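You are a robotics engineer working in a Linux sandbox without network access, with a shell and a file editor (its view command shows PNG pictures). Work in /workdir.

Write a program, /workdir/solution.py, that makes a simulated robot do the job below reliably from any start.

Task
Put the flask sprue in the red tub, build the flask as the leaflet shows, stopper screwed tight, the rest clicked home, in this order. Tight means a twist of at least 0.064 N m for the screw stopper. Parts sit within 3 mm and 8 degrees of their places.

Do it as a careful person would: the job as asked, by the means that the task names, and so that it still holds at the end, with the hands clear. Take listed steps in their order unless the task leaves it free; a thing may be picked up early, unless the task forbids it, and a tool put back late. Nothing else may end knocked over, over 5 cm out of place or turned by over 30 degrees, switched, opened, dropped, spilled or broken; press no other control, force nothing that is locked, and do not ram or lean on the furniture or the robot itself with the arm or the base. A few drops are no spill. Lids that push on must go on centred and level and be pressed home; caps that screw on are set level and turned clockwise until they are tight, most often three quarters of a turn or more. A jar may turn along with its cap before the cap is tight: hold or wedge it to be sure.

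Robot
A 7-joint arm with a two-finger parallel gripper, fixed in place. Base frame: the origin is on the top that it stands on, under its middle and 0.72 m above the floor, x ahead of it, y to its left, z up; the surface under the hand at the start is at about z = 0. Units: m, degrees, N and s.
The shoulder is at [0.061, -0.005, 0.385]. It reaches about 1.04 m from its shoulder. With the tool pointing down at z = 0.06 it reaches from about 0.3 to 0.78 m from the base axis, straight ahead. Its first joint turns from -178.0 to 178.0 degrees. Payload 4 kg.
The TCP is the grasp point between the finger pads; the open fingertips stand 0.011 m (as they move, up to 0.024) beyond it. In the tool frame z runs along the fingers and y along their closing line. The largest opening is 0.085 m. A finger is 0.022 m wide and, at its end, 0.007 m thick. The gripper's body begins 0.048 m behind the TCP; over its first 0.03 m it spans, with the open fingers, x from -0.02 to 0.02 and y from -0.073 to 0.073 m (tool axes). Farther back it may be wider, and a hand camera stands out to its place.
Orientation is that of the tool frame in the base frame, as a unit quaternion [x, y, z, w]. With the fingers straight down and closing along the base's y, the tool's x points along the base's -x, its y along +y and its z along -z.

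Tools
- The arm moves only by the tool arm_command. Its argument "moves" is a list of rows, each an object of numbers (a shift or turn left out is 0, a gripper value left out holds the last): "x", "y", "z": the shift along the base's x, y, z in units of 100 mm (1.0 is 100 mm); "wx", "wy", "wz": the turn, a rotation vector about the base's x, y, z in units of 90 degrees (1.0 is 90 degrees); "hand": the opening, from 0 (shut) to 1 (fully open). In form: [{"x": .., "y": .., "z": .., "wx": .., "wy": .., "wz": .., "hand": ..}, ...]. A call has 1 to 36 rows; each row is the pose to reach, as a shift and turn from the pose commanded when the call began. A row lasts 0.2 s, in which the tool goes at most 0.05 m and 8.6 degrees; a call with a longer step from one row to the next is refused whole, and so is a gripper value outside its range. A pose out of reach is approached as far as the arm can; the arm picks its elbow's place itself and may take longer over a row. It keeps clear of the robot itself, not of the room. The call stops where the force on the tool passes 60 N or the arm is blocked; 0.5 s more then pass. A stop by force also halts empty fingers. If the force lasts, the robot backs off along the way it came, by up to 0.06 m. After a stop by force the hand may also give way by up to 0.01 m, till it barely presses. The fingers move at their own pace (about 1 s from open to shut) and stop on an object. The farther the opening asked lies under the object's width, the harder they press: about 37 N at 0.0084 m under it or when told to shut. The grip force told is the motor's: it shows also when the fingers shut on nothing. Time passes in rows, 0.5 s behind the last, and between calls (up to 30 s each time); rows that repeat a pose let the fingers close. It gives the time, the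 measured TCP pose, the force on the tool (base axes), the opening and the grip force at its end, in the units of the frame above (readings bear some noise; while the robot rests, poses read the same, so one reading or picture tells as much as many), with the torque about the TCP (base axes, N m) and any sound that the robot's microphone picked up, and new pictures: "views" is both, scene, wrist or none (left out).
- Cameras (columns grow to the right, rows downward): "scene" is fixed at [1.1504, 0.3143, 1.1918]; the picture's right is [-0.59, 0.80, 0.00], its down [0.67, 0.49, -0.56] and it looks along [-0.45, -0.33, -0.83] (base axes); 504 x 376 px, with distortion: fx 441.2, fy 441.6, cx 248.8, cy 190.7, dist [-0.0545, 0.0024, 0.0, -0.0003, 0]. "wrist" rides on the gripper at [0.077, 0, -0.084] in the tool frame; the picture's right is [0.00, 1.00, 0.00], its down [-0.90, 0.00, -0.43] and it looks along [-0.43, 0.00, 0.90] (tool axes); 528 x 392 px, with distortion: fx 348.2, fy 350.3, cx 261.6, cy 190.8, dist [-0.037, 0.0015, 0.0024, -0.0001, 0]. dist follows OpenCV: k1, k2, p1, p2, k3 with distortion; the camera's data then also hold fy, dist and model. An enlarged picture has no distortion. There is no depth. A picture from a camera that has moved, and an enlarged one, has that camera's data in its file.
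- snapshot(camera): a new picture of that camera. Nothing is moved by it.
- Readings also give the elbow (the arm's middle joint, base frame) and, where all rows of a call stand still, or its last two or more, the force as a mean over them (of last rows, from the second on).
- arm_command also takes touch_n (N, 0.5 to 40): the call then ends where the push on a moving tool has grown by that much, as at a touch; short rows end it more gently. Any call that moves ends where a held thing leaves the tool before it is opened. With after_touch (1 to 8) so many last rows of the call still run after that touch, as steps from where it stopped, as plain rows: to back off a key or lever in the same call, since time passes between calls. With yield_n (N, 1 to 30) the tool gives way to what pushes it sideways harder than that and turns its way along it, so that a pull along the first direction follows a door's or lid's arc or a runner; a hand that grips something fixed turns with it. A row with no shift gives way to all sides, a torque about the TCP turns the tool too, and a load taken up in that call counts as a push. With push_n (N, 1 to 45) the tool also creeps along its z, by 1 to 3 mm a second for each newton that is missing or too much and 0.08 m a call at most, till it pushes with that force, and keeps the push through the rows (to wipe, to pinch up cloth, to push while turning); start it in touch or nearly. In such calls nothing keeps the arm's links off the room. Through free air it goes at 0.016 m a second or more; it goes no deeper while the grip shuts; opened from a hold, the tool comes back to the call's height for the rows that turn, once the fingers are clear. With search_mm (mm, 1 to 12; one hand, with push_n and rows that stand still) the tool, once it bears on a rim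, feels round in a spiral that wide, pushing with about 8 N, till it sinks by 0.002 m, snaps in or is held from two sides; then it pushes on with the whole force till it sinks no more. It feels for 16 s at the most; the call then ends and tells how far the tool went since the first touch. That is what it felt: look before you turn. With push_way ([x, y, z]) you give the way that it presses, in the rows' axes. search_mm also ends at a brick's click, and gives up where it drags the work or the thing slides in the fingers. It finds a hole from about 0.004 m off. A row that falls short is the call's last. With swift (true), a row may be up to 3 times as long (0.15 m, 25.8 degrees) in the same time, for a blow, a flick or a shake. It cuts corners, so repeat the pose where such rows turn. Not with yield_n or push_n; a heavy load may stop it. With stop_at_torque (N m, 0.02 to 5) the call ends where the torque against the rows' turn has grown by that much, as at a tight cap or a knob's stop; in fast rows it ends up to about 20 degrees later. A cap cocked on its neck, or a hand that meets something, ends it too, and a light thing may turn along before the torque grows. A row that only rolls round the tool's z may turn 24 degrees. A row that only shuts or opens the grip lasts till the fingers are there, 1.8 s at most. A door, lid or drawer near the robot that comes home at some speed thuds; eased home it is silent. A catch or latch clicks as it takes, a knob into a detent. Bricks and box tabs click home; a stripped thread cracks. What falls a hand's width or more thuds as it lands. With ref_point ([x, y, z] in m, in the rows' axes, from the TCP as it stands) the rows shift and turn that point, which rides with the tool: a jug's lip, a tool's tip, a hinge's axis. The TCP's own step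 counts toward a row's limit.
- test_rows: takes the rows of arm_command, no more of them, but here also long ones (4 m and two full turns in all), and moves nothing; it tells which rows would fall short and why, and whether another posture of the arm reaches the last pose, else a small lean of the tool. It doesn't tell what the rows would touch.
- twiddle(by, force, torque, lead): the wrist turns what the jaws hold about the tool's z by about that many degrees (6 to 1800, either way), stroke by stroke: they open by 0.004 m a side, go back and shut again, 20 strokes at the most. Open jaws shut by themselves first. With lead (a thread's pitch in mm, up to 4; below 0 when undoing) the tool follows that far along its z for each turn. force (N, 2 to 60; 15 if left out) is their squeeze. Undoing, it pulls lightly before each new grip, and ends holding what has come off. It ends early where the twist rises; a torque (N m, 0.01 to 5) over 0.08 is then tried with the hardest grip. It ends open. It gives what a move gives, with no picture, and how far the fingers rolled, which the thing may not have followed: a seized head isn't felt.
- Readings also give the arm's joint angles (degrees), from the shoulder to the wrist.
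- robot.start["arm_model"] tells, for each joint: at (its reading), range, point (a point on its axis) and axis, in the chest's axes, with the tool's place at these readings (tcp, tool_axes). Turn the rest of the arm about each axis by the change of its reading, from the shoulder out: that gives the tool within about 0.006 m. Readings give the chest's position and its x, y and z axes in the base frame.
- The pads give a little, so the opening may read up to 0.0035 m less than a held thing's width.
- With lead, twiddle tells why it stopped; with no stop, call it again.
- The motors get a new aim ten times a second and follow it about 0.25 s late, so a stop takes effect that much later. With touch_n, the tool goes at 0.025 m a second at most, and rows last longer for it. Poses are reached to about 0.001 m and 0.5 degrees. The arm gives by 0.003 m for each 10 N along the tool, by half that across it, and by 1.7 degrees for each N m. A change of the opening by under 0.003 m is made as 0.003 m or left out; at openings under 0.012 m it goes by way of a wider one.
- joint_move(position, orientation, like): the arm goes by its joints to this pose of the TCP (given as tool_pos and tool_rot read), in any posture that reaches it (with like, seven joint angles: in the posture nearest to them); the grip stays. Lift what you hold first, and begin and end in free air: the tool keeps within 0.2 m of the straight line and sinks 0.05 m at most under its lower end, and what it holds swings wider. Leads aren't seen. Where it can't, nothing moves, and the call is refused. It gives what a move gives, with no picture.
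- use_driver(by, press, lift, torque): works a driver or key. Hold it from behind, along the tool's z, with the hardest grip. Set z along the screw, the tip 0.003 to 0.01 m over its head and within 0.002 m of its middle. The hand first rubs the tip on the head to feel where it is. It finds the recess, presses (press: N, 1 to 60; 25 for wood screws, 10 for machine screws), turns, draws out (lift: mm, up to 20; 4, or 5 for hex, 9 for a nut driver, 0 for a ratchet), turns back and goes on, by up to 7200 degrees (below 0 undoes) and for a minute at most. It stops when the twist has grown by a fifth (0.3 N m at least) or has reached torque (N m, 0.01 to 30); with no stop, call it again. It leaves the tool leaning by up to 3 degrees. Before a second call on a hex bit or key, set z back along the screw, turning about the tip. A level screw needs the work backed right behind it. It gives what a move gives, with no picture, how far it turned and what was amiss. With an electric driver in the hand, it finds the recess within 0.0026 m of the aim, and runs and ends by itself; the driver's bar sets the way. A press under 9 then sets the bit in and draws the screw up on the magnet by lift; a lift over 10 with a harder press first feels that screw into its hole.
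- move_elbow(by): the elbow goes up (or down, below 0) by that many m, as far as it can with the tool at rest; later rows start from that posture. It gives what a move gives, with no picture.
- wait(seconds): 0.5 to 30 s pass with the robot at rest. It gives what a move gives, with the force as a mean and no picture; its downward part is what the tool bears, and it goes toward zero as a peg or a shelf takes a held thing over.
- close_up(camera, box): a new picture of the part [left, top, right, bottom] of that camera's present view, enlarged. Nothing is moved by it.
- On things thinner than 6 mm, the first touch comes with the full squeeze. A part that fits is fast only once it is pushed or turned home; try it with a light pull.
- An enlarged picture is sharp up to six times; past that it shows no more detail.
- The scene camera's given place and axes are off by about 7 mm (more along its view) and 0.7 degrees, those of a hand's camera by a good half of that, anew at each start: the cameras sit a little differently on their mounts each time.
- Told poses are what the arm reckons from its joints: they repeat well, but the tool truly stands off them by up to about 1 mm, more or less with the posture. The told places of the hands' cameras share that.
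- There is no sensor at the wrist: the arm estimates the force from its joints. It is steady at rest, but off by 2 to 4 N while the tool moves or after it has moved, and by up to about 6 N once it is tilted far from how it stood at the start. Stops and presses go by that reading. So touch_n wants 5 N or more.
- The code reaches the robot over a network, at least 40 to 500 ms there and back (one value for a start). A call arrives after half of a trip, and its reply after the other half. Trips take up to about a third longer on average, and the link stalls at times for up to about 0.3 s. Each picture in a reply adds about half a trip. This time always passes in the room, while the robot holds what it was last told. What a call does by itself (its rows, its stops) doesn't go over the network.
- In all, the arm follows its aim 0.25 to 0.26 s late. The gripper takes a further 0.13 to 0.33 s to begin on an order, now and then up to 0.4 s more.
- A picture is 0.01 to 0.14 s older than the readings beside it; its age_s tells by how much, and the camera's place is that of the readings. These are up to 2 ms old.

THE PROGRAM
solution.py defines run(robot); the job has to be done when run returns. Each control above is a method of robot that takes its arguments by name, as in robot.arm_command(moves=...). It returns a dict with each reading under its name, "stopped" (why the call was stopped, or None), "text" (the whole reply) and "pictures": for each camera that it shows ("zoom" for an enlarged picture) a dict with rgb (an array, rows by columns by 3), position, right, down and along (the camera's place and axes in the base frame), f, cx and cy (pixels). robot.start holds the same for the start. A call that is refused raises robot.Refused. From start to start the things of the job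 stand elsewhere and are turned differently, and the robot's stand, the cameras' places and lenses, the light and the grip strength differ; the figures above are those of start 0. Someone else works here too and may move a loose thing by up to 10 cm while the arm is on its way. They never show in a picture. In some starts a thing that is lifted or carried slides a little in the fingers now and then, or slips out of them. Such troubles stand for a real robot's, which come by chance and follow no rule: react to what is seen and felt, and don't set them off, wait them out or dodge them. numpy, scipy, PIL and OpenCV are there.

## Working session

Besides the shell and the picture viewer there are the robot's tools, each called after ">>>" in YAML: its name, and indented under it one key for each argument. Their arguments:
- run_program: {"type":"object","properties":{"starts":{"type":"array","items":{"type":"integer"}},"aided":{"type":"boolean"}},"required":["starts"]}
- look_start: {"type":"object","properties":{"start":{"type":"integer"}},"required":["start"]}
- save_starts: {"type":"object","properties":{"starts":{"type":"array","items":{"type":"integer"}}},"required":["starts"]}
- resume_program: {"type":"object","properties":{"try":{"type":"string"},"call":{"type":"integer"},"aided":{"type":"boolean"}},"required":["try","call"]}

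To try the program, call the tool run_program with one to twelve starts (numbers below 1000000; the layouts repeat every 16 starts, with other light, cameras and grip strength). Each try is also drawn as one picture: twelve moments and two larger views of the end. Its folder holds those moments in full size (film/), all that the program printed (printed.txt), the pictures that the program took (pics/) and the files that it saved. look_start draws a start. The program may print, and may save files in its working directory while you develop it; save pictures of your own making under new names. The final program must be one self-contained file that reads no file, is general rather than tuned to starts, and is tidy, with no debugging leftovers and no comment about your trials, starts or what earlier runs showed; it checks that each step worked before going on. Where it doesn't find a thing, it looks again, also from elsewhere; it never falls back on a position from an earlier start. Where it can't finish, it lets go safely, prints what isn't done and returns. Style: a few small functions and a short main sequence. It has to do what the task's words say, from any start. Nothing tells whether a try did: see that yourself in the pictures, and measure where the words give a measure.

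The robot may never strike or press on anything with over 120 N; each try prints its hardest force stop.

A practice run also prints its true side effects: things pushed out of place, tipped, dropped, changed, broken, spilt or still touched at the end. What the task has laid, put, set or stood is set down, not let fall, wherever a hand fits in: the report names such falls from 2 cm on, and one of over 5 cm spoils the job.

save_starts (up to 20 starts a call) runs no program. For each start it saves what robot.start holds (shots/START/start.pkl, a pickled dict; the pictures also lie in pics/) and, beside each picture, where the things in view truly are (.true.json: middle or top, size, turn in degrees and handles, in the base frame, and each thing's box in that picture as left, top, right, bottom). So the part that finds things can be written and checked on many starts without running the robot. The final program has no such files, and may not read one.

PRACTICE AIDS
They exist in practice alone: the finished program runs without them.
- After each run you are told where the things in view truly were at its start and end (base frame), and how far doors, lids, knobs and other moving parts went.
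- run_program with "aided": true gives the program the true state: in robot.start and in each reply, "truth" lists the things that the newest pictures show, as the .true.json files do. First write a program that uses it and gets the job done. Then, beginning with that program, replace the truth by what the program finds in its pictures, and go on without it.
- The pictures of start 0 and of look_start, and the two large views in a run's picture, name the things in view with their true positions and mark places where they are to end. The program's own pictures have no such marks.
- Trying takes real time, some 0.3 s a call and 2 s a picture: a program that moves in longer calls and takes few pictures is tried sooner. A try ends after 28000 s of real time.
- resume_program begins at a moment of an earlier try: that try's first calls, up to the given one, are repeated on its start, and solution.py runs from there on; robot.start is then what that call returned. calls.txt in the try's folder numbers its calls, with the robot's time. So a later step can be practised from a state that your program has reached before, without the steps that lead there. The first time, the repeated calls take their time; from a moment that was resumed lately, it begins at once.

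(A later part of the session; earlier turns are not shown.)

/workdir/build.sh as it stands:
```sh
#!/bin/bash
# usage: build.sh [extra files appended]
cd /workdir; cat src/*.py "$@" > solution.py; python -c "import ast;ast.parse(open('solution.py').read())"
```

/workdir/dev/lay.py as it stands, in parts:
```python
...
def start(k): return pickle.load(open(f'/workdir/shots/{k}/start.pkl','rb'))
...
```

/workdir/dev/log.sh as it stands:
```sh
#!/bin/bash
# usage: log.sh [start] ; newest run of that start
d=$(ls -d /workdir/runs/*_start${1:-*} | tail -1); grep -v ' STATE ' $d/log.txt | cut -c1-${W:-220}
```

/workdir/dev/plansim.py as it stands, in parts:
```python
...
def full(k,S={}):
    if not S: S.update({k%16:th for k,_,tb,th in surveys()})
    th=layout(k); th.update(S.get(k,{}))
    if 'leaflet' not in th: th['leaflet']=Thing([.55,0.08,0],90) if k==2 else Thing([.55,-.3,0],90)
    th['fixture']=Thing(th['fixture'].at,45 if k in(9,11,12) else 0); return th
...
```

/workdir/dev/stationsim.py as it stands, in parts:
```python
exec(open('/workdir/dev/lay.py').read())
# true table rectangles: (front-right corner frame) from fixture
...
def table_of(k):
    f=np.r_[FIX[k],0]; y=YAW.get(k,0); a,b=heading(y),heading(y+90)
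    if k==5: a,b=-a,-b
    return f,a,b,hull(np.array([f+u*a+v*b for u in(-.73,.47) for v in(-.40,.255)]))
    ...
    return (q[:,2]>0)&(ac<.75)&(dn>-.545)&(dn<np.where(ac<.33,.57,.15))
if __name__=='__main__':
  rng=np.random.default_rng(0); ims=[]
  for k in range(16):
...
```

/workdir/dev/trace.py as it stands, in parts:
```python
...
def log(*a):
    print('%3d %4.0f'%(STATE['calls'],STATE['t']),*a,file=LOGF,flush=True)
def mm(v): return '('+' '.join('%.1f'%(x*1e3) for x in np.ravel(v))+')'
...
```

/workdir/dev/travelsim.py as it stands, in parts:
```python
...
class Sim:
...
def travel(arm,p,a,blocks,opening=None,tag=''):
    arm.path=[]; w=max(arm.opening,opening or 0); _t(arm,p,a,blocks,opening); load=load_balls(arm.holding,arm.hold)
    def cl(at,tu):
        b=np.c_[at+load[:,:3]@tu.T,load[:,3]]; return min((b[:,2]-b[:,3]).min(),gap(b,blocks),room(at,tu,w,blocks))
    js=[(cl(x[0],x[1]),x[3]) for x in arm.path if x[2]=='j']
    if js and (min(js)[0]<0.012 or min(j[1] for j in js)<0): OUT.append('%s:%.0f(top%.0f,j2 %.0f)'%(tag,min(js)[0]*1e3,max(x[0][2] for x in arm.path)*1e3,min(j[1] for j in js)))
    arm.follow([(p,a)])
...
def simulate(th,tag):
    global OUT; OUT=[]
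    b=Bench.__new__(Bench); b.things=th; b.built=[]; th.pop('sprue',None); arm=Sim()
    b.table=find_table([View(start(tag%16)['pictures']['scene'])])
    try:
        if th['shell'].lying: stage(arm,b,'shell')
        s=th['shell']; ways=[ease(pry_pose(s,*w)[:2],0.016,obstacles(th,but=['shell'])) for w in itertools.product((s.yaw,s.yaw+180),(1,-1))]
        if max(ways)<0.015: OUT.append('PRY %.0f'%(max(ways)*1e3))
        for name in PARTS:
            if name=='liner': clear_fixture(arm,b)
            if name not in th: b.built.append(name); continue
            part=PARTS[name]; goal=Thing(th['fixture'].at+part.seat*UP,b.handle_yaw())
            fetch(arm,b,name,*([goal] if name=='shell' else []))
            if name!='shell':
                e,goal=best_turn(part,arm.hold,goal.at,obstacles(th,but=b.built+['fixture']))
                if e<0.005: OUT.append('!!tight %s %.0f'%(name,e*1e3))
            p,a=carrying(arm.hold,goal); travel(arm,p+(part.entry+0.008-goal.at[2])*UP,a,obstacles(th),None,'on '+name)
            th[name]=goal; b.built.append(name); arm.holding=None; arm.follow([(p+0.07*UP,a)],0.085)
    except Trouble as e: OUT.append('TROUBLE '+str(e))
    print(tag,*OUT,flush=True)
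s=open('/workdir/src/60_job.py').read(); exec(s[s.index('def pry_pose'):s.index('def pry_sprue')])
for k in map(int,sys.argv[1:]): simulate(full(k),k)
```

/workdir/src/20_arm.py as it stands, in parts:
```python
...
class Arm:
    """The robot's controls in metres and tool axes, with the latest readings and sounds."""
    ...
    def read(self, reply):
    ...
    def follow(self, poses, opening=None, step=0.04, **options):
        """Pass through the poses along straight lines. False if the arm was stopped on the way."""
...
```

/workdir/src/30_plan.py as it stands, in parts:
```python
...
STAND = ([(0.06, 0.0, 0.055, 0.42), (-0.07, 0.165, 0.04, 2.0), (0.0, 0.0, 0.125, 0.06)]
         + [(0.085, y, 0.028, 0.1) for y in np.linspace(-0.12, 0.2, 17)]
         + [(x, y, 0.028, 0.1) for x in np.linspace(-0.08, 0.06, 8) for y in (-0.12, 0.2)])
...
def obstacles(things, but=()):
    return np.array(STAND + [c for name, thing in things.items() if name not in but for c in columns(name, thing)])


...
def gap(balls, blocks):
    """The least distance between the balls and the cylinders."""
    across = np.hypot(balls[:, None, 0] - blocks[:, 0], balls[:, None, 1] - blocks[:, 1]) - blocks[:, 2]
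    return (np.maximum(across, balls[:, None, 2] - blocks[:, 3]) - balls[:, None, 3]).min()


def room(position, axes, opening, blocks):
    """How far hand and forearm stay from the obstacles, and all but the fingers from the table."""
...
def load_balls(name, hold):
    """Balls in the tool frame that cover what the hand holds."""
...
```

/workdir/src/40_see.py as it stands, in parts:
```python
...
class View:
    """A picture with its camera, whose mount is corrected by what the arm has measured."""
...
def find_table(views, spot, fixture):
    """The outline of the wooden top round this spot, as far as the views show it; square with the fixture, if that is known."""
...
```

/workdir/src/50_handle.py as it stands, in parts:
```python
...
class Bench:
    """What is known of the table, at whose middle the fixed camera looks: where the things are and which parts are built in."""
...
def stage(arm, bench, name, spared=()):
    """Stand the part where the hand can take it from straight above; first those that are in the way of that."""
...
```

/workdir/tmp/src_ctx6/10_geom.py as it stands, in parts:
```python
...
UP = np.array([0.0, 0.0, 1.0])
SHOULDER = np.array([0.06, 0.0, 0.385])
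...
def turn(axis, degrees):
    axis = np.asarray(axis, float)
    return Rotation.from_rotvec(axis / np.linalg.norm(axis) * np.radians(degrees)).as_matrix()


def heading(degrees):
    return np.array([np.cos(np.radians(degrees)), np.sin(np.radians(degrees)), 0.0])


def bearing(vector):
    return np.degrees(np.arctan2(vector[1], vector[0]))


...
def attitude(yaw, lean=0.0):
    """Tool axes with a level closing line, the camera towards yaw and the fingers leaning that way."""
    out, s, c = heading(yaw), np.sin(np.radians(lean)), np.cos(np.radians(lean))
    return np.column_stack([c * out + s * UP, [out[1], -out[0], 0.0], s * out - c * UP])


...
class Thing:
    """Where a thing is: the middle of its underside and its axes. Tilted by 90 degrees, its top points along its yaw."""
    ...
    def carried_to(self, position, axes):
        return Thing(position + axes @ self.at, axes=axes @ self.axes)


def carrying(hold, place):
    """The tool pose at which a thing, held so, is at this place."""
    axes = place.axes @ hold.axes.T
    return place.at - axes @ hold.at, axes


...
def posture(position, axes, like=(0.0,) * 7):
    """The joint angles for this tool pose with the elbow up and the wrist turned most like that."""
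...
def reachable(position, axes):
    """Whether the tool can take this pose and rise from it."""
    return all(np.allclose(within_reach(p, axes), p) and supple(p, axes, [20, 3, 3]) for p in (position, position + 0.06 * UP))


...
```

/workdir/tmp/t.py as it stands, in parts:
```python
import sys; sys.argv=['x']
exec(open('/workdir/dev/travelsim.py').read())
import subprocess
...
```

```bash
cd /workdir && for s in 1017 1013; do echo "=== $s"; W=200 ./dev/log.sh $s | grep -v -E 'station|touch$' | sed 's/  */ /g' | cut -c1-170 | head -60; done
```

```text
=== 1017
 0 0 j [22.2, 27.2, 55.9, 93.7, -23.5, 71.8, -141.7]
 1 3 j [1.6, 12.3, 77.0, 99.2, -12.5, 78.3, -148.3] None (229.7 -306.0 419.6)
 1 3 survey
 36 60 calibrated (319.4 -515.9 0.0)y45 -> (326.5 -522.8 0.0)y45 45.2 (1.3 3.5 0.1 -2.0 2.7 -7.1)
 68 107 found 10 views; shell(58.9 -366.5 48.0)y-13t90.0
 68 107 remove_sprue
 68 107 stage shell
 68 107 pick_up shell -61 80
 74 148 fit#1 shell moved (-0.5 -0.3 0.0) sharp 0.24
 74 148 locate shell (58.9 -366.5 48.0)y-13t90.0 -> (58.4 -366.9 48.0)y-14t90.0 | TRUE(155.0 -374.0 40.0) y77.0 t90
 78 153 fit#2 shell moved (0.0 2.8 0.0) sharp 0.16
 78 153 locate shell (58.4 -366.9 48.0)y-14t90.0 -> (58.4 -364.1 48.0)y-14t90.0 | TRUE(155.0 -374.0 40.0) y77.0 t90
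 84 167 ~SLIDE shell joint_move by(tool) (-4.6 -3.8 -62.7) by(base) (2.1 47.3 41.6) tilt 86 100 z305 w50.4 sq37
 85 170 ~SLIDE shell joint_move by(tool) (1.8 2.7 -10.2) by(base) (-3.0 5.7 8.5) tilt 100 84 z246 w49.9 sq35
 86 173 ~SLIDE shell joint_move by(tool) (-6.0 -0.2 19.4) by(base) (13.7 -12.2 -8.7) tilt 84 37 z266 w49.9 sq35
 90 180 ~SLIDE shell arm_command by(tool) (-25.8 50.3 79.0) by(base) (37.5 -80.9 -38.4) tilt 37 102 z65 w65.3 sq0
 91 181 let_go -> None | (165.1 -415.1 4.7)y30 TRUE(154.0 -406.0 40.0) y81.0 t90
 98 196 look_for shell -> None | (57.3 -405.4 48.0)y-9t90.0 TRUE(154.0 -406.0 40.0) y81.0 t90
 98 196 put_down (165.0 -415.0 0.0)y30 -> None | (57.3 -405.4 48.0)y-9t90.0 TRUE(154.0 -406.0 40.0) y81.0 t90
 98 196 stage shell
 98 196 pick_up shell -61 80
102 203 fit#3 shell moved (-0.6 -0.3 0.0) sharp 0.25
102 203 locate shell (57.3 -405.4 48.0)y-9t90.0 -> (56.7 -405.7 48.0)y-9t90.0 | TRUE(154.0 -406.0 40.0) y81.0 t90
106 208 fit#4 shell moved (-0.2 2.6 0.0) sharp 0.17
106 208 locate shell (56.7 -405.7 48.0)y-9t90.0 -> (56.6 -403.1 48.0)y-10t90.0 | TRUE(154.0 -406.0 40.0) y81.0 t90
111 218 ~SLIDE shell joint_move by(tool) (-1.7 -1.5 -4.9) by(base) (-0.2 3.6 4.0) tilt 85 85 z218 w50.7 sq37
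112 221 ~SLIDE shell joint_move by(tool) (-1.3 -0.8 -63.8) by(base) (-1.5 38.1 51.2) tilt 85 104 z196 w50.4 sq36
113 223 ~SLIDE shell joint_move by(tool) (101.5 -176.4 56.5) by(base) (161.1 95.3 -98.0) tilt 104 96 z56 w40.0 sq0
113 223 joi (64.4 -585.9 180.6) F [0.0, -0.6, 0.0] w40.0 heard: thud stopped: the held thing left the tool; the commanded pose is now the measured one
113 223 !! TROUBLE in put_down : the arm was stopped on its way: the held thing left the tool; the commanded pose is now the measured one w40.0 sq0
113 223 recover
115 225 survey
166 299 found 10 views; shell(64.4 -356.6 48.0)y-53t90.0
166 299 remove_sprue
166 299 stage shell
166 299 pick_up shell -61 80
170 335 fit#5 shell moved (-0.4 -1.0 0.0) sharp 0.22
170 335 locate shell (64.4 -356.6 48.0)y-53t90.0 -> (64.0 -357.7 48.0)y-53t90.0 | TRUE(110.0 -443.0 40.0) y-143.0 t90
174 340 fit#6 shell moved (-2.0 -0.8 0.0) sharp 0.17
174 340 locate shell (64.0 -357.7 48.0)y-53t90.0 -> (62.0 -358.5 48.0)y-52t90.0 | TRUE(110.0 -443.0 40.0) y-143.0 t90
186 366 ~SLIDE shell arm_command by(tool) (-2.3 -1.5 5.6) by(base) (-1.3 -5.1 -3.3) tilt 84 0 z98 w65.5 sq0
187 368 let_go -> None | (148.2 -415.3 4.4)y-60 TRUE(144.5 -429.3 0.5) y179.0 t0
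195 383 look_for shell -> None | (144.8 -429.4 0.0)y0 TRUE(144.5 -429.3 0.5) y179.0 t0
195 383 put_down (150.0 -415.0 0.0)y-60 -> None | (144.8 -429.4 0.0)y0 TRUE(144.5 -429.3 0.5) y179.0 t0
203 399 fit#7 shell moved (1.3 0.3 0.0) sharp 0.12
203 399 find_handle [, ] (146.1 -429.1 0.0)y0 -> [-179.4, 0.9606] | TRUE(144.5 -429.3 0.5) y179.0 t0
203 399 measure_shell 0.248 -> None | (146.1 -429.1 0.0)y-179 TRUE(144.5 -429.3 0.5) y179.0 t0
203 399 pry_sprue -179.4 -1
207 410 fit#8 shell moved (-0.1 -0.1 0.0) sharp 0.17
207 410 locate shell (146.1 -429.1 0.0)y-179 -> (146.0 -429.2 0.0)y-179 | TRUE(144.5 -429.3 0.5) y179.0 t0
209 414 fit#9 shell moved (0.1 -0.3 0.0) sharp 0.22
209 414 locate shell (146.1 -429.1 0.0)y-179 -> (146.1 -429.4 0.0)y-179 | TRUE(144.5 -429.3 0.5) y179.0 t0
216 422 arm (142.5 -430.0 213.3) F [0.6, 0.4, 5.9] w8.3 heard: pop
217 424 put_in_tub
232 450 sprue_in_tub -> True | TRUE(13.0 -282.0 36.0) y74.0 t0
232 450 END
=== 1013
 0 0 j [-13.4, 37.4, -50.5, 88.7, 30.3, 68.4, 137.4]
 1 4 j [-67.8, 8.9, -38.8, 96.3, 5.7, 76.8, 157.0] None (349.9 -197.3 420.3)
 1 4 survey
 34 60 calibrated (350.5 -104.6 0.0)y87 -> (349.2 -109.3 0.0)y90 90.3 (1.6 -1.3 -3.8 -4.8 9.9 2.0)
 64 100 found 10 views; strainer(79.9 -320.0 0.0)y0 shell(512.7 4.2 48.0)y-110t90.0
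 64 100 remove_sprue
 64 100 stage shell
 64 100 pick_up shell -61 80
 68 128 fit#1 shell moved (0.1 0.2 0.0) sharp 0.21
 68 128 locate shell (512.7 4.2 48.0)y-110t90.0 -> (512.8 4.4 48.0)y-110t90.0 | TRUE(494.0 -93.0 40.0) y-20.0 t90
 72 134 fit#2 shell moved (0.8 0.0 0.0) sharp 0.15
 72 134 locate shell (512.8 4.4 48.0)y-110t90.0 -> (513.6 4.4 48.0)y-111t90.0 | TRUE(494.0 -93.0 40.0) y-20.0 t90
 76 140 ~SLIDE shell arm_command by(tool) (124.8 -46.3 202.9) by(base) (12.6 -99.1 -221.2) tilt 88 91 z47 w42.5 sq0
 76 140 arm (443.1 -184.4 286.5) F [1.2, -0.4, 0.4] w42.5 heard: thud, thud stopped in row 7: the held thing left the tool; the commanded pose is now the measured one
 76 140 !! TROUBLE in put_down : the arm was stopped on its way: stopped in row 7: the held thing left the tool; the commanded pose is now the measured one w42.5 sq0
 76 140 recover
 78 142 survey
123 201 found 10 views; strainer(64.7 -324.2 0.0)y0 shell(531.5 -94.5 48.0)y-114t90.0
123 201 remove_sprue
123 201 stage shell
123 201 pick_up shell -61 80
127 228 fit#3 shell moved (0.0 -0.6 0.0) sharp 0.23
127 228 locate shell (531.5 -94.5 48.0)y-114t90.0 -> (531.5 -95.1 48.0)y-114t90.0 | TRUE(508.0 -191.0 46.0) y-25.0 t90
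131 233 fit#4 shell moved (0.1 -0.0 0.0) sharp 0.16
131 233 locate shell (531.5 -95.1 48.0)y-114t90.0 -> (531.5 -95.1 48.0)y-114t90.0 | TRUE(508.0 -191.0 46.0) y-25.0 t90
137 245 ~SLIDE shell joint_move by(tool) (1.4 0.2 4.9) by(base) (2.8 -3.3 -2.7) tilt 84 28 z170 w50.4 sq25
139 250 ~SLIDE shell joint_move by(tool) (-80.5 -44.6 157.0) by(base) (102.7 89.8 -120.5) tilt 28 102 z89 w42.5 sq0
139 250 joi (553.5 -173.7 314.9) F [-0.8, -3.8, -1.8] w42.5 heard: thud stopped: the held thing left the tool; the commanded pose is now the measured one
139 250 !! TROUBLE in put_down : the arm was stopped on its way: the held thing left the tool; the commanded pose is now the measured one w42.5 sq0
139 250 recover
141 252 survey
189 315 found 10 views; strainer(64.7 -324.3 0.0)y0 shell(578.0 -1.9 48.0)y24t90.0
189 315 remove_sprue
189 315 stage shell
189 315 pick_up shell -61 90
194 345 fit#5 shell moved (1.2 0.3 0.0) sharp 0.23
194 345 locate shell (578.0 -1.9 48.0)y24t90.0 -> (579.3 -1.5 48.0)y24t90.0 | TRUE(674.0 23.0 40.0) y-66.0 t90
198 350 fit#6 shell moved (-0.2 0.1 0.0) sharp 0.16
198 350 locate shell (579.3 -1.5 48.0)y24t90.0 -> (579.1 -1.4 48.0)y24t90.0 | TRUE(674.0 23.0 40.0) y-66.0 t90
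209 376 ~SLIDE shell arm_command by(tool) (-6.9 -2.8 -6.4) by(base) (-6.9 -0.7 -6.9) tilt 82 0 z98 w66.0 sq0
210 378 let_go -> None | (541.7 -143.9 6.0)y90 TRUE(545.0 -138.0 0.5) y-31.0 t0
217 392 look_for shell -> None | (544.0 -137.8 0.0)y0 TRUE(545.0 -138.0 0.5) y-31.0 t0
217 392 put_down (540.0 -145.0 0.0)y90 -> None | (544.0 -137.8 0.0)y0 TRUE(545.0 -138.0 0.5) y-31.0 t0
224 408 fit#7 shell moved (0.4 0.0 0.0) sharp 0.14
224 408 find_handle [, ] (544.4 -137.8 0.0)y0 -> [-30.73, 0.4554] | TRUE(545.0 -138.0 0.5) y-31.0 t0
224 408 measure_shell 0.248 -> None | (544.4 -137.8 0.0)y-31 TRUE(545.0 -138.0 0.5) y-31.0 t0
224 408 pry_sprue 149.3 -1
228 416 fit#8 shell moved (0.6 0.2 0.0) sharp 0.19
228 416 locate shell (544.4 -137.8 0.0)y-31 -> (545.1 -137.6 0.0)y-31 | TRUE(545.0 -138.0 0.5) y-31.0 t0
230 419 fit#9 shell moved (0.6 0.2 0.0) sharp 0.21
230 419 locate shell (544.4 -137.8 0.0)y-31 -> (545.0 -137.6 0.0)y-31 | TRUE(545.0 -138.0 0.5) y-31.0 t0
237 428 arm (541.8 -134.9 213.4) F [-1.2, -0.5, 6.8] w8.4 heard: pop
238 430 put_in_tub
253 458 sprue_in_tub -> True | TRUE(721.0 -99.0 36.0) y-75.0 t0
253 458 END
```

```bash
cd /workdir && python - <<'EOF'
p='/workdir/dev/travelsim.py'; s=open(p).read()
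s=s.replace("b.table=find_table([View(start(tag%16)['pictures']['scene'])])","b.table=table_of(tag%16)[3]")
s=s.replace("exec(open('/workdir/dev/lay.py').read())","exec(open('/workdir/dev/stationsim.py').read().split('if __name__')[0])")
s=s.replace("for k in map(int,sys.argv[1:]): simulate(full(k),k)","if __name__=='__main__':\n  for k in map(int,sys.argv[1:]): simulate(full(k),k)")
open(p,'w').write(s)
EOF
sed -n 30,50p dev/plansim.py; sed -n 74,82p runs/049_start41/calls.txt; cat > tmp/t6.py <<'EOF'
exec(open('/workdir/dev/travelsim.py').read().split("if __name__=='__main__':\n  for k in map")[0])
l=[l for l in open('/workdir/runs/049_start41/log.txt') if ' STATE ' in l][0]; d=eval(l[l.index('{'):])
b=Bench.__new__(Bench); b.things={n:Thing(a,axes=np.array(x)) for n,(a,x) in d['things'].items()}; b.built=[]; b.table=np.float32(d['table']); OUT=[]
print({n:(np.round(t.at,3).tolist(),round(t.yaw)) for n,t in b.things.items() if n in('leaflet','shell','fixture')})
arm=Sim()
def put_down(arm,bench,place):
    p,a=carrying(arm.hold,place); blocks=obstacles(bench.things); travel(arm,p+0.035*UP,a,blocks,None,'down'); load=load_balls(arm.holding,arm.hold)
    for at,ax,k,j2 in arm.path[::2]:
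        B=np.c_[at+load[:,:3]@ax.T,load[:,3]]; sh=arm.hold.carried_to(at,ax)
        print(k,np.round(at,3),'base',np.round(sh.at,2),'tilt %.0f'%np.degrees(np.arccos(sh.axes[2,2])),'gap %.3f'%gap(B,blocks),np.round(posture(at,ax)).astype(int))
stage(arm,b,'shell'); print(OUT)
EOF
python tmp/t6.py
```

```text
def full(k,S={}):
    if not S: S.update({k%16:th for k,_,tb,th in surveys()})
    th=layout(k); th.update(S.get(k,{}))
    if 'leaflet' not in th: th['leaflet']=Thing([.55,0.08,0],90) if k==2 else Thing([.55,-.3,0],90)
    th['fixture']=Thing(th['fixture'].at,45 if k in(9,11,12) else 0); return th
if __name__=='__main__':
    for k in range(16): simulate(full(k),k)
74 130.7 s arm_command
75 132.1 s arm_command
76 134.9 s arm_command
77 137.8 s joint_move
78 140.8 s joint_move
79 143.7 s joint_move
80 145.9 s joint_move
81 147.2 s arm_command
82 148.2 s arm_command
{'fixture': ([0.326, -0.523, 0.0], 45), 'leaflet': ([0.179, -0.624, 0.0], 45), 'shell': ([0.059, -0.365, 0.048], -14)}
f [ 0.255 -0.413  0.114] base [ 0.06 -0.37  0.11] tilt 90 gap 0.011 [-60  47   0  97  10  44  38]
f [ 0.255 -0.413  0.176] base [ 0.06 -0.37  0.17] tilt 90 gap 0.036 [-60  40   0  95   9  52  40]
f [ 0.255 -0.413  0.237] base [ 0.06 -0.37  0.23] tilt 90 gap 0.075 [-60  35   0  92   8  60  42]
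j [ 0.226 -0.448  0.217] base [ 0.03 -0.4   0.21] tilt 89 gap 0.041 [-63  36   0  94  13  53  40]
j [ 0.173 -0.505  0.184] base [-0.02 -0.45  0.17] tilt 87 gap -0.021 [-70  39   0  98  21  38  37]
j [ 0.13  -0.545  0.155] base [-0.06 -0.5   0.12] tilt 83 gap -0.074 [-76  41   0 102  30  23  34]
j [ 0.101 -0.565  0.13 ] base [-0.09 -0.53  0.08] tilt 77 gap -0.092 [-83  44   0 107  38   9  30]
j [ 0.089 -0.566  0.11 ] base [-0.1  -0.54  0.04] tilt 70 gap -0.096 [-89  47   0 111  47  -6  27]
j [ 0.093 -0.551  0.098] base [-0.08 -0.54 -0.01] tilt 60 gap -0.092 [-96  49   0 115  55 -21  24]
j [ 0.109 -0.523  0.1  ] base [-0.04 -0.52 -0.04] tilt 48 gap -0.102 [-103   52    0  119   64  -36   21]
j [ 0.131 -0.486  0.123] base [ 0.02 -0.49 -0.05] tilt 34 gap -0.073 [-109   54    0  123   72  -50   18]
j [ 0.152 -0.448  0.169] base [ 0.09 -0.45 -0.02] tilt 18 gap -0.010 [-116   57    0  128   81  -65   14]
j [ 0.16  -0.412  0.237] base [ 0.17 -0.41  0.04] tilt nan gap 0.029 [-122   59    0  132   89  -80   11]
f [ 0.16  -0.412  0.237] base [ 0.17 -0.41  0.04] tilt nan gap 0.029 [-122   59    0  132   89  -80   11]
['down:-102(top237,j2 35)']/workdir/tmp/t6.py:10: RuntimeWarning: invalid value encountered in arccos
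  print(k,np.round(at,3),'base',np.round(sh.at,2),'tilt %.0f'%np.degrees(np.arccos(sh.axes[2,2])),'gap %.3f'%gap(B,blocks),np.round(posture(at,ax)).astype(int))
```

View /workdir/runs/049_start1017/film.png

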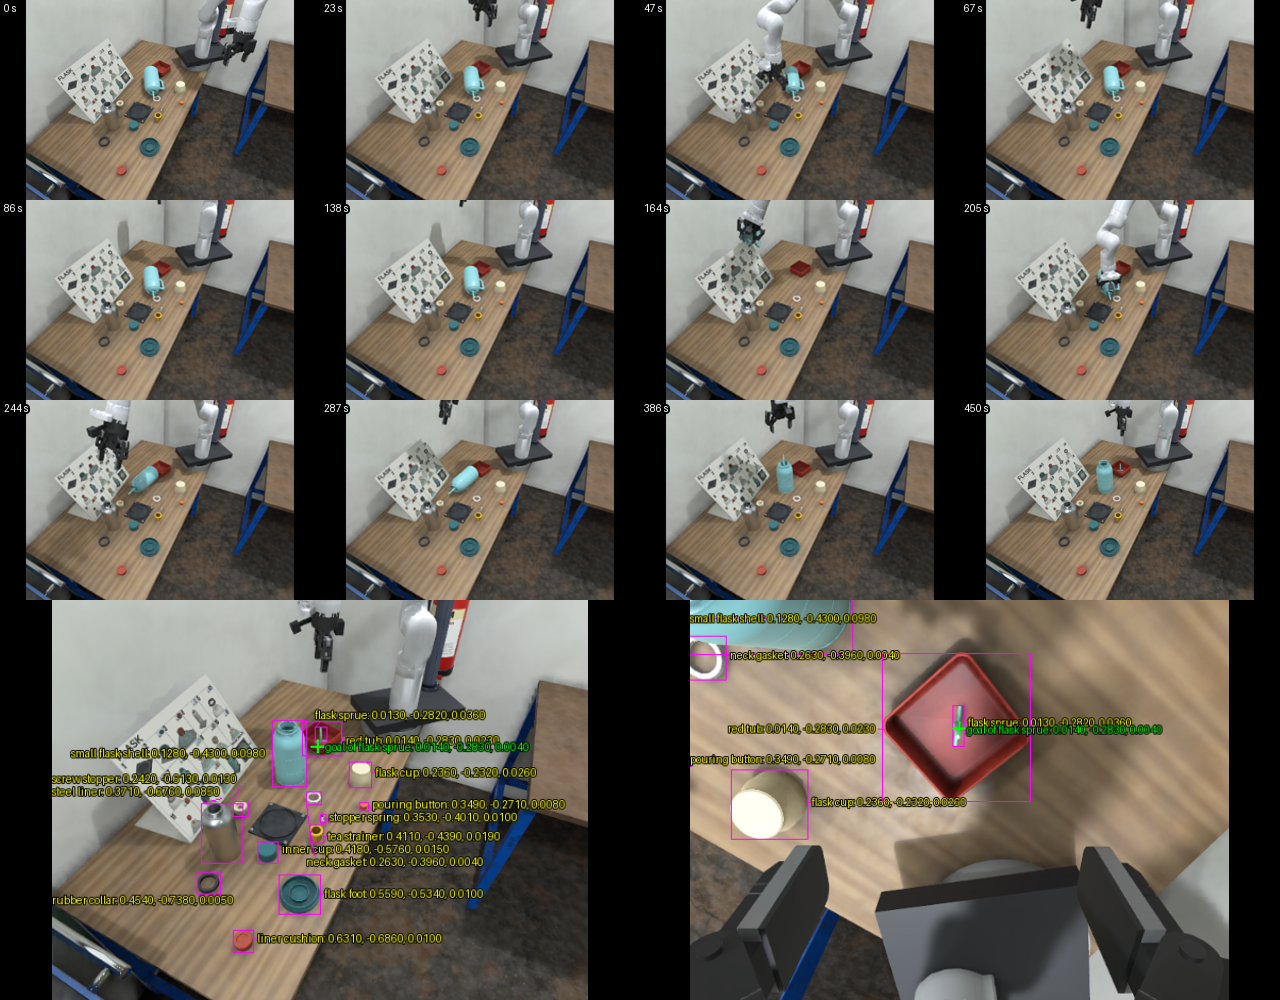

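```bash
cd /workdir; cat > tmp/probe.py <<'EOF'
def RESUME(robot):
    arm,bench=Arm(robot),Bench(robot)
    swing=bearing(bench.middle-SHOULDER)
    axes=turn(UP,swing-bearing(arm.position-SHOULDER))@arm.axes
    log('j',arm.joints)
    arm.follow([(np.r_[arm.position[:2],0.42],arm.axes),(SHOULDER*[1,1,0]+0.29*heading(swing)+0.42*UP,axes)])
    log('j',arm.joints,arm.stopped,mm(arm.position))
    r=arm.read(robot.move_elbow(by=0.3)); log('j',arm.joints,arm.stopped,mm(arm.position),r['elbow'])
    goal=posture(arm.position,attitude(swing)); log('goal',np.round(goal))
    arm.swing(goal); log('j',arm.joints,arm.stopped,mm(arm.position))
    if abs(swing-45)<20 and bench.middle[1]>0.35:
        for xy in ((0.126,0.234),(0.14,0.248),(0.155,0.262)):
          for yaw,lean in((0,-29),(90,-29),(-90,-29),(180,29),(0,0)):
            at=np.r_[xy,0.2]; ax=attitude(bearing(at-SHOULDER)+yaw*0.9,lean)
            if not reachable(at-0.16*UP,ax): log('unreach',xy,yaw,lean); continue
            arm.swing(posture(at+0.05*UP,ax))
            r=robot.test_rows(moves=[dict(z=-0.1*i) for i in range(1,23)])
            m=re.search(r'row (\d+)',r['text']); n=int(m.group(1)) if m and 'body' in r['text'] else None
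            z=0.25-0.01*n if n else 0.03
            log('TEST',xy,yaw,lean,n,'room at stop %.3f'%room(np.r_[xy,z],ax,0.0851,np.array(STAND)),'at bottom %.3f'%room(np.r_[xy,0.03],ax,0.0851,np.array(STAND)),r['text'][:100].replace('\n',' '))
EOF
./build.sh dev/trace.py tmp/probe.py
```

```text
(no output)
```

>>> run_program:
  starts: [1011,44]

```text
start 1011: the program ran to its end; ended at 23 s after 7 calls; force stops 0; side effects: none; picture: runs/050_start1011/film.png
truly, at the start (base frame, m): flask sprue middle [0.315, 0.23, 0.216], turned 165.0 degrees; flask foot middle [0.889, 0.233, 0.01], turned -28.0 degrees; liner cushion middle [0.612, 0.166, 0.01], turned -38.0 degrees; steel liner middle [0.665, 0.277, 0.085], turned 26.0 degrees; rubber collar middle [0.761, 0.139, 0.005], turned 116.0 degrees; tea strainer middle [0.752, 0.385, 0.019], turned -53.0 degrees; inner cup middle [0.425, 0.472, 0.015], turned 139.0 degrees; small flask shell middle [0.298, 0.234, 0.098], turned 165.0 degrees; neck gasket middle [0.2, 0.507, 0.004], turned 56.0 degrees; screw stopper middle [0.091, 0.483, 0.013], turned 146.0 degrees; pouring button middle [0.41, 0.163, 0.008], turned -16.0 degrees; flask cup middle [0.269, 0.387, 0.026], turned 94.0 degrees; leaflet middle [0.453, 0.011, 0.133], turned -178.0 degrees
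truly, at the end (base frame, m): flask sprue middle [0.315, 0.23, 0.216], turned 165.0 degrees; red tub top [0.122, 0.333, 0.004], turned -172.0 degrees; flask foot middle [0.889, 0.233, 0.01], turned -28.0 degrees; liner cushion middle [0.612, 0.166, 0.01], turned -38.0 degrees; steel liner middle [0.665, 0.277, 0.085], turned 26.0 degrees; rubber collar middle [0.761, 0.139, 0.005], turned 116.0 degrees; tea strainer middle [0.752, 0.385, 0.019], turned -53.0 degrees; stopper spring middle [0.208, 0.386, 0.01], turned 33.0 degrees; inner cup middle [0.425, 0.472, 0.015], turned 139.0 degrees; small flask shell middle [0.298, 0.234, 0.098], turned 165.0 degrees; neck gasket middle [0.2, 0.507, 0.004], turned 56.0 degrees; screw stopper middle [0.091, 0.483, 0.013], turned 146.0 degrees; pouring button middle [0.41, 0.163, 0.008], turned -16.0 degrees; flask cup middle [0.269, 0.387, 0.026], turned 94.0 degrees; leaflet middle [0.453, 0.011, 0.133], turned -178.0 degrees; red tub middle [0.122, 0.333, 0.023], turned -172.0 degrees

start 44: the program ran to its end; ended at 15 s after 5 calls; force stops 0; side effects: none; picture: runs/050_start44/film.png
truly, at the start (base frame, m): flask sprue middle [0.322, 0.45, 0.048], turned 151.0 degrees; red tub top [0.126, 0.234, 0.004], turned 139.0 degrees; flask foot middle [0.281, 0.606, 0.01], turned -128.0 degrees; liner cushion middle [0.494, 0.514, 0.01], turned -51.0 degrees; steel liner middle [0.455, 0.631, 0.085], turned 34.0 degrees; rubber collar middle [0.495, 0.77, 0.005], turned -33.0 degrees; tea strainer middle [0.538, 0.565, 0.019], turned -99.0 degrees; stopper spring middle [0.315, 0.522, 0.01], turned -107.0 degrees; inner cup middle [0.176, 0.437, 0.015], turned -130.0 degrees; small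 flask shell middle [0.251, 0.354, 0.04], turned 151.0 degrees; neck gasket middle [0.407, 0.363, 0.004], turned -76.0 degrees; screw stopper middle [0.241, 0.491, 0.013], turned -64.0 degrees; pouring button middle [0.1, 0.476, 0.008], turned 39.0 degrees; flask cup middle [0.037, 0.343, 0.026], turned -155.0 degrees; leaflet middle [0.582, 0.311, 0.133], turned -130.0 degrees
truly, at the end (base frame, m): flask sprue middle [0.322, 0.45, 0.048], turned 151.0 degrees; red tub top [0.126, 0.234, 0.004], turned 139.0 degrees; flask foot middle [0.281, 0.606, 0.01], turned -128.0 degrees; liner cushion middle [0.494, 0.514, 0.01], turned -51.0 degrees; steel liner middle [0.455, 0.631, 0.085], turned 34.0 degrees; rubber collar middle [0.495, 0.77, 0.005], turned -33.0 degrees; tea strainer middle [0.538, 0.565, 0.019], turned -99.0 degrees; stopper spring middle [0.315, 0.522, 0.01], turned -107.0 degrees; inner cup middle [0.176, 0.437, 0.015], turned -130.0 degrees; small flask shell middle [0.251, 0.354, 0.04], turned 151.0 degrees; neck gasket middle [0.407, 0.363, 0.004], turned -76.0 degrees; screw stopper middle [0.241, 0.491, 0.013], turned -64.0 degrees; pouring button middle [0.1, 0.476, 0.008], turned 39.0 degrees; flask cup middle [0.037, 0.343, 0.026], turned -155.0 degrees; red tub middle [0.126, 0.234, 0.023], turned 139.0 degrees
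KeyError: 'tool_pos'
```

```bash
cd /workdir && W=230 ./dev/log.sh 1011; W=200 ./dev/log.sh 44
```

```text
  0    0 j [-134.9, -46.8, -78.5, 85.3, -46.8, 101.7, -130.7]
  1    3 j [-72.0, -48.0, -56.6, 104.7, -39.4, 103.0, -114.7] None (251.0 218.0 419.8)
  2    4       mov {'by': 0.3} (252.3 217.8 419.7) F [1.2, 0.0, -0.2] w85.0 out of reach, approached as far as the arm can: row 1
  2    4 j [-68.7, -43.5, -60.1, 104.6, -37.0, 98.6, -120.1] out of reach (252.3 217.8 419.7) [-0.055, 0.271, 0.6861]
  2    4 goal [ 49.  -2.   0. 106.   0.  76.   0.]
  2    4    REFUSED joint_move it found no way there; nothing moved
  3    7    REFUSED joint_move it found no way there; nothing moved
  5   23 j [30.7, -1.4, -17.1, 105.4, -0.4, 76.2, 1.3] None (251.9 217.9 419.3)
  5   23 END
  0    0 j [12.7, 30.9, -27.9, 82.3, 14.7, 70.6, 137.9]
  1    3 j [16.5, -1.6, -45.6, 105.1, -0.9, 75.8, 152.3] None (185.9 260.9 419.4)
  2    4       mov {'by': 0.3} (187.1 260.8 419.8) F [1.0, 1.5, -0.6] w85.2 out of reach, approached as far as the arm can: row 1
  2    4 j [16.3, -1.5, -45.4, 105.0, -1.2, 75.9, 152.7] out of reach (187.1 260.8 419.8) [0.047, -0.011, 0.8049]
  2    4 goal [ 64.  -2.   0. 106.   0.  76.   0.]
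  3   12 j [63.2, -2.0, -0.3, 106.1, -0.2, 76.0, 0.8] None (187.0 260.3 419.5)
  5   15 Traceback (most recent call last):
  File "solution.py", line 1455, in run
    try: (RESUME if 'RESUME' in globals() else _run)(Spy(robot))
         ~~~~~~~~~~~~~~~~~~~~~~~~~~~~~~~~~~~~~~~~~~~^^^^^^^^^^^^
  File "solution.py", line 1474, in RESUME
    r=robot.test_rows(moves=[dict(z=-0.1*i) for i in range(1,23)])
  File "solution.py", line 1394, in call
    if odd or (opts and set(opts)!={'push_n'}) or opts.get('push_n',0)>10: log('     ',name[:3],opts or '',mm(r['tool_pos']),'F',r['wrist_force'],'w%.1f'%(r['grip_width']*1e3),*odd)
                                                                                                              ~^^^^^^^^^^^^
KeyError: 'tool_pos'

  5   15 END
```

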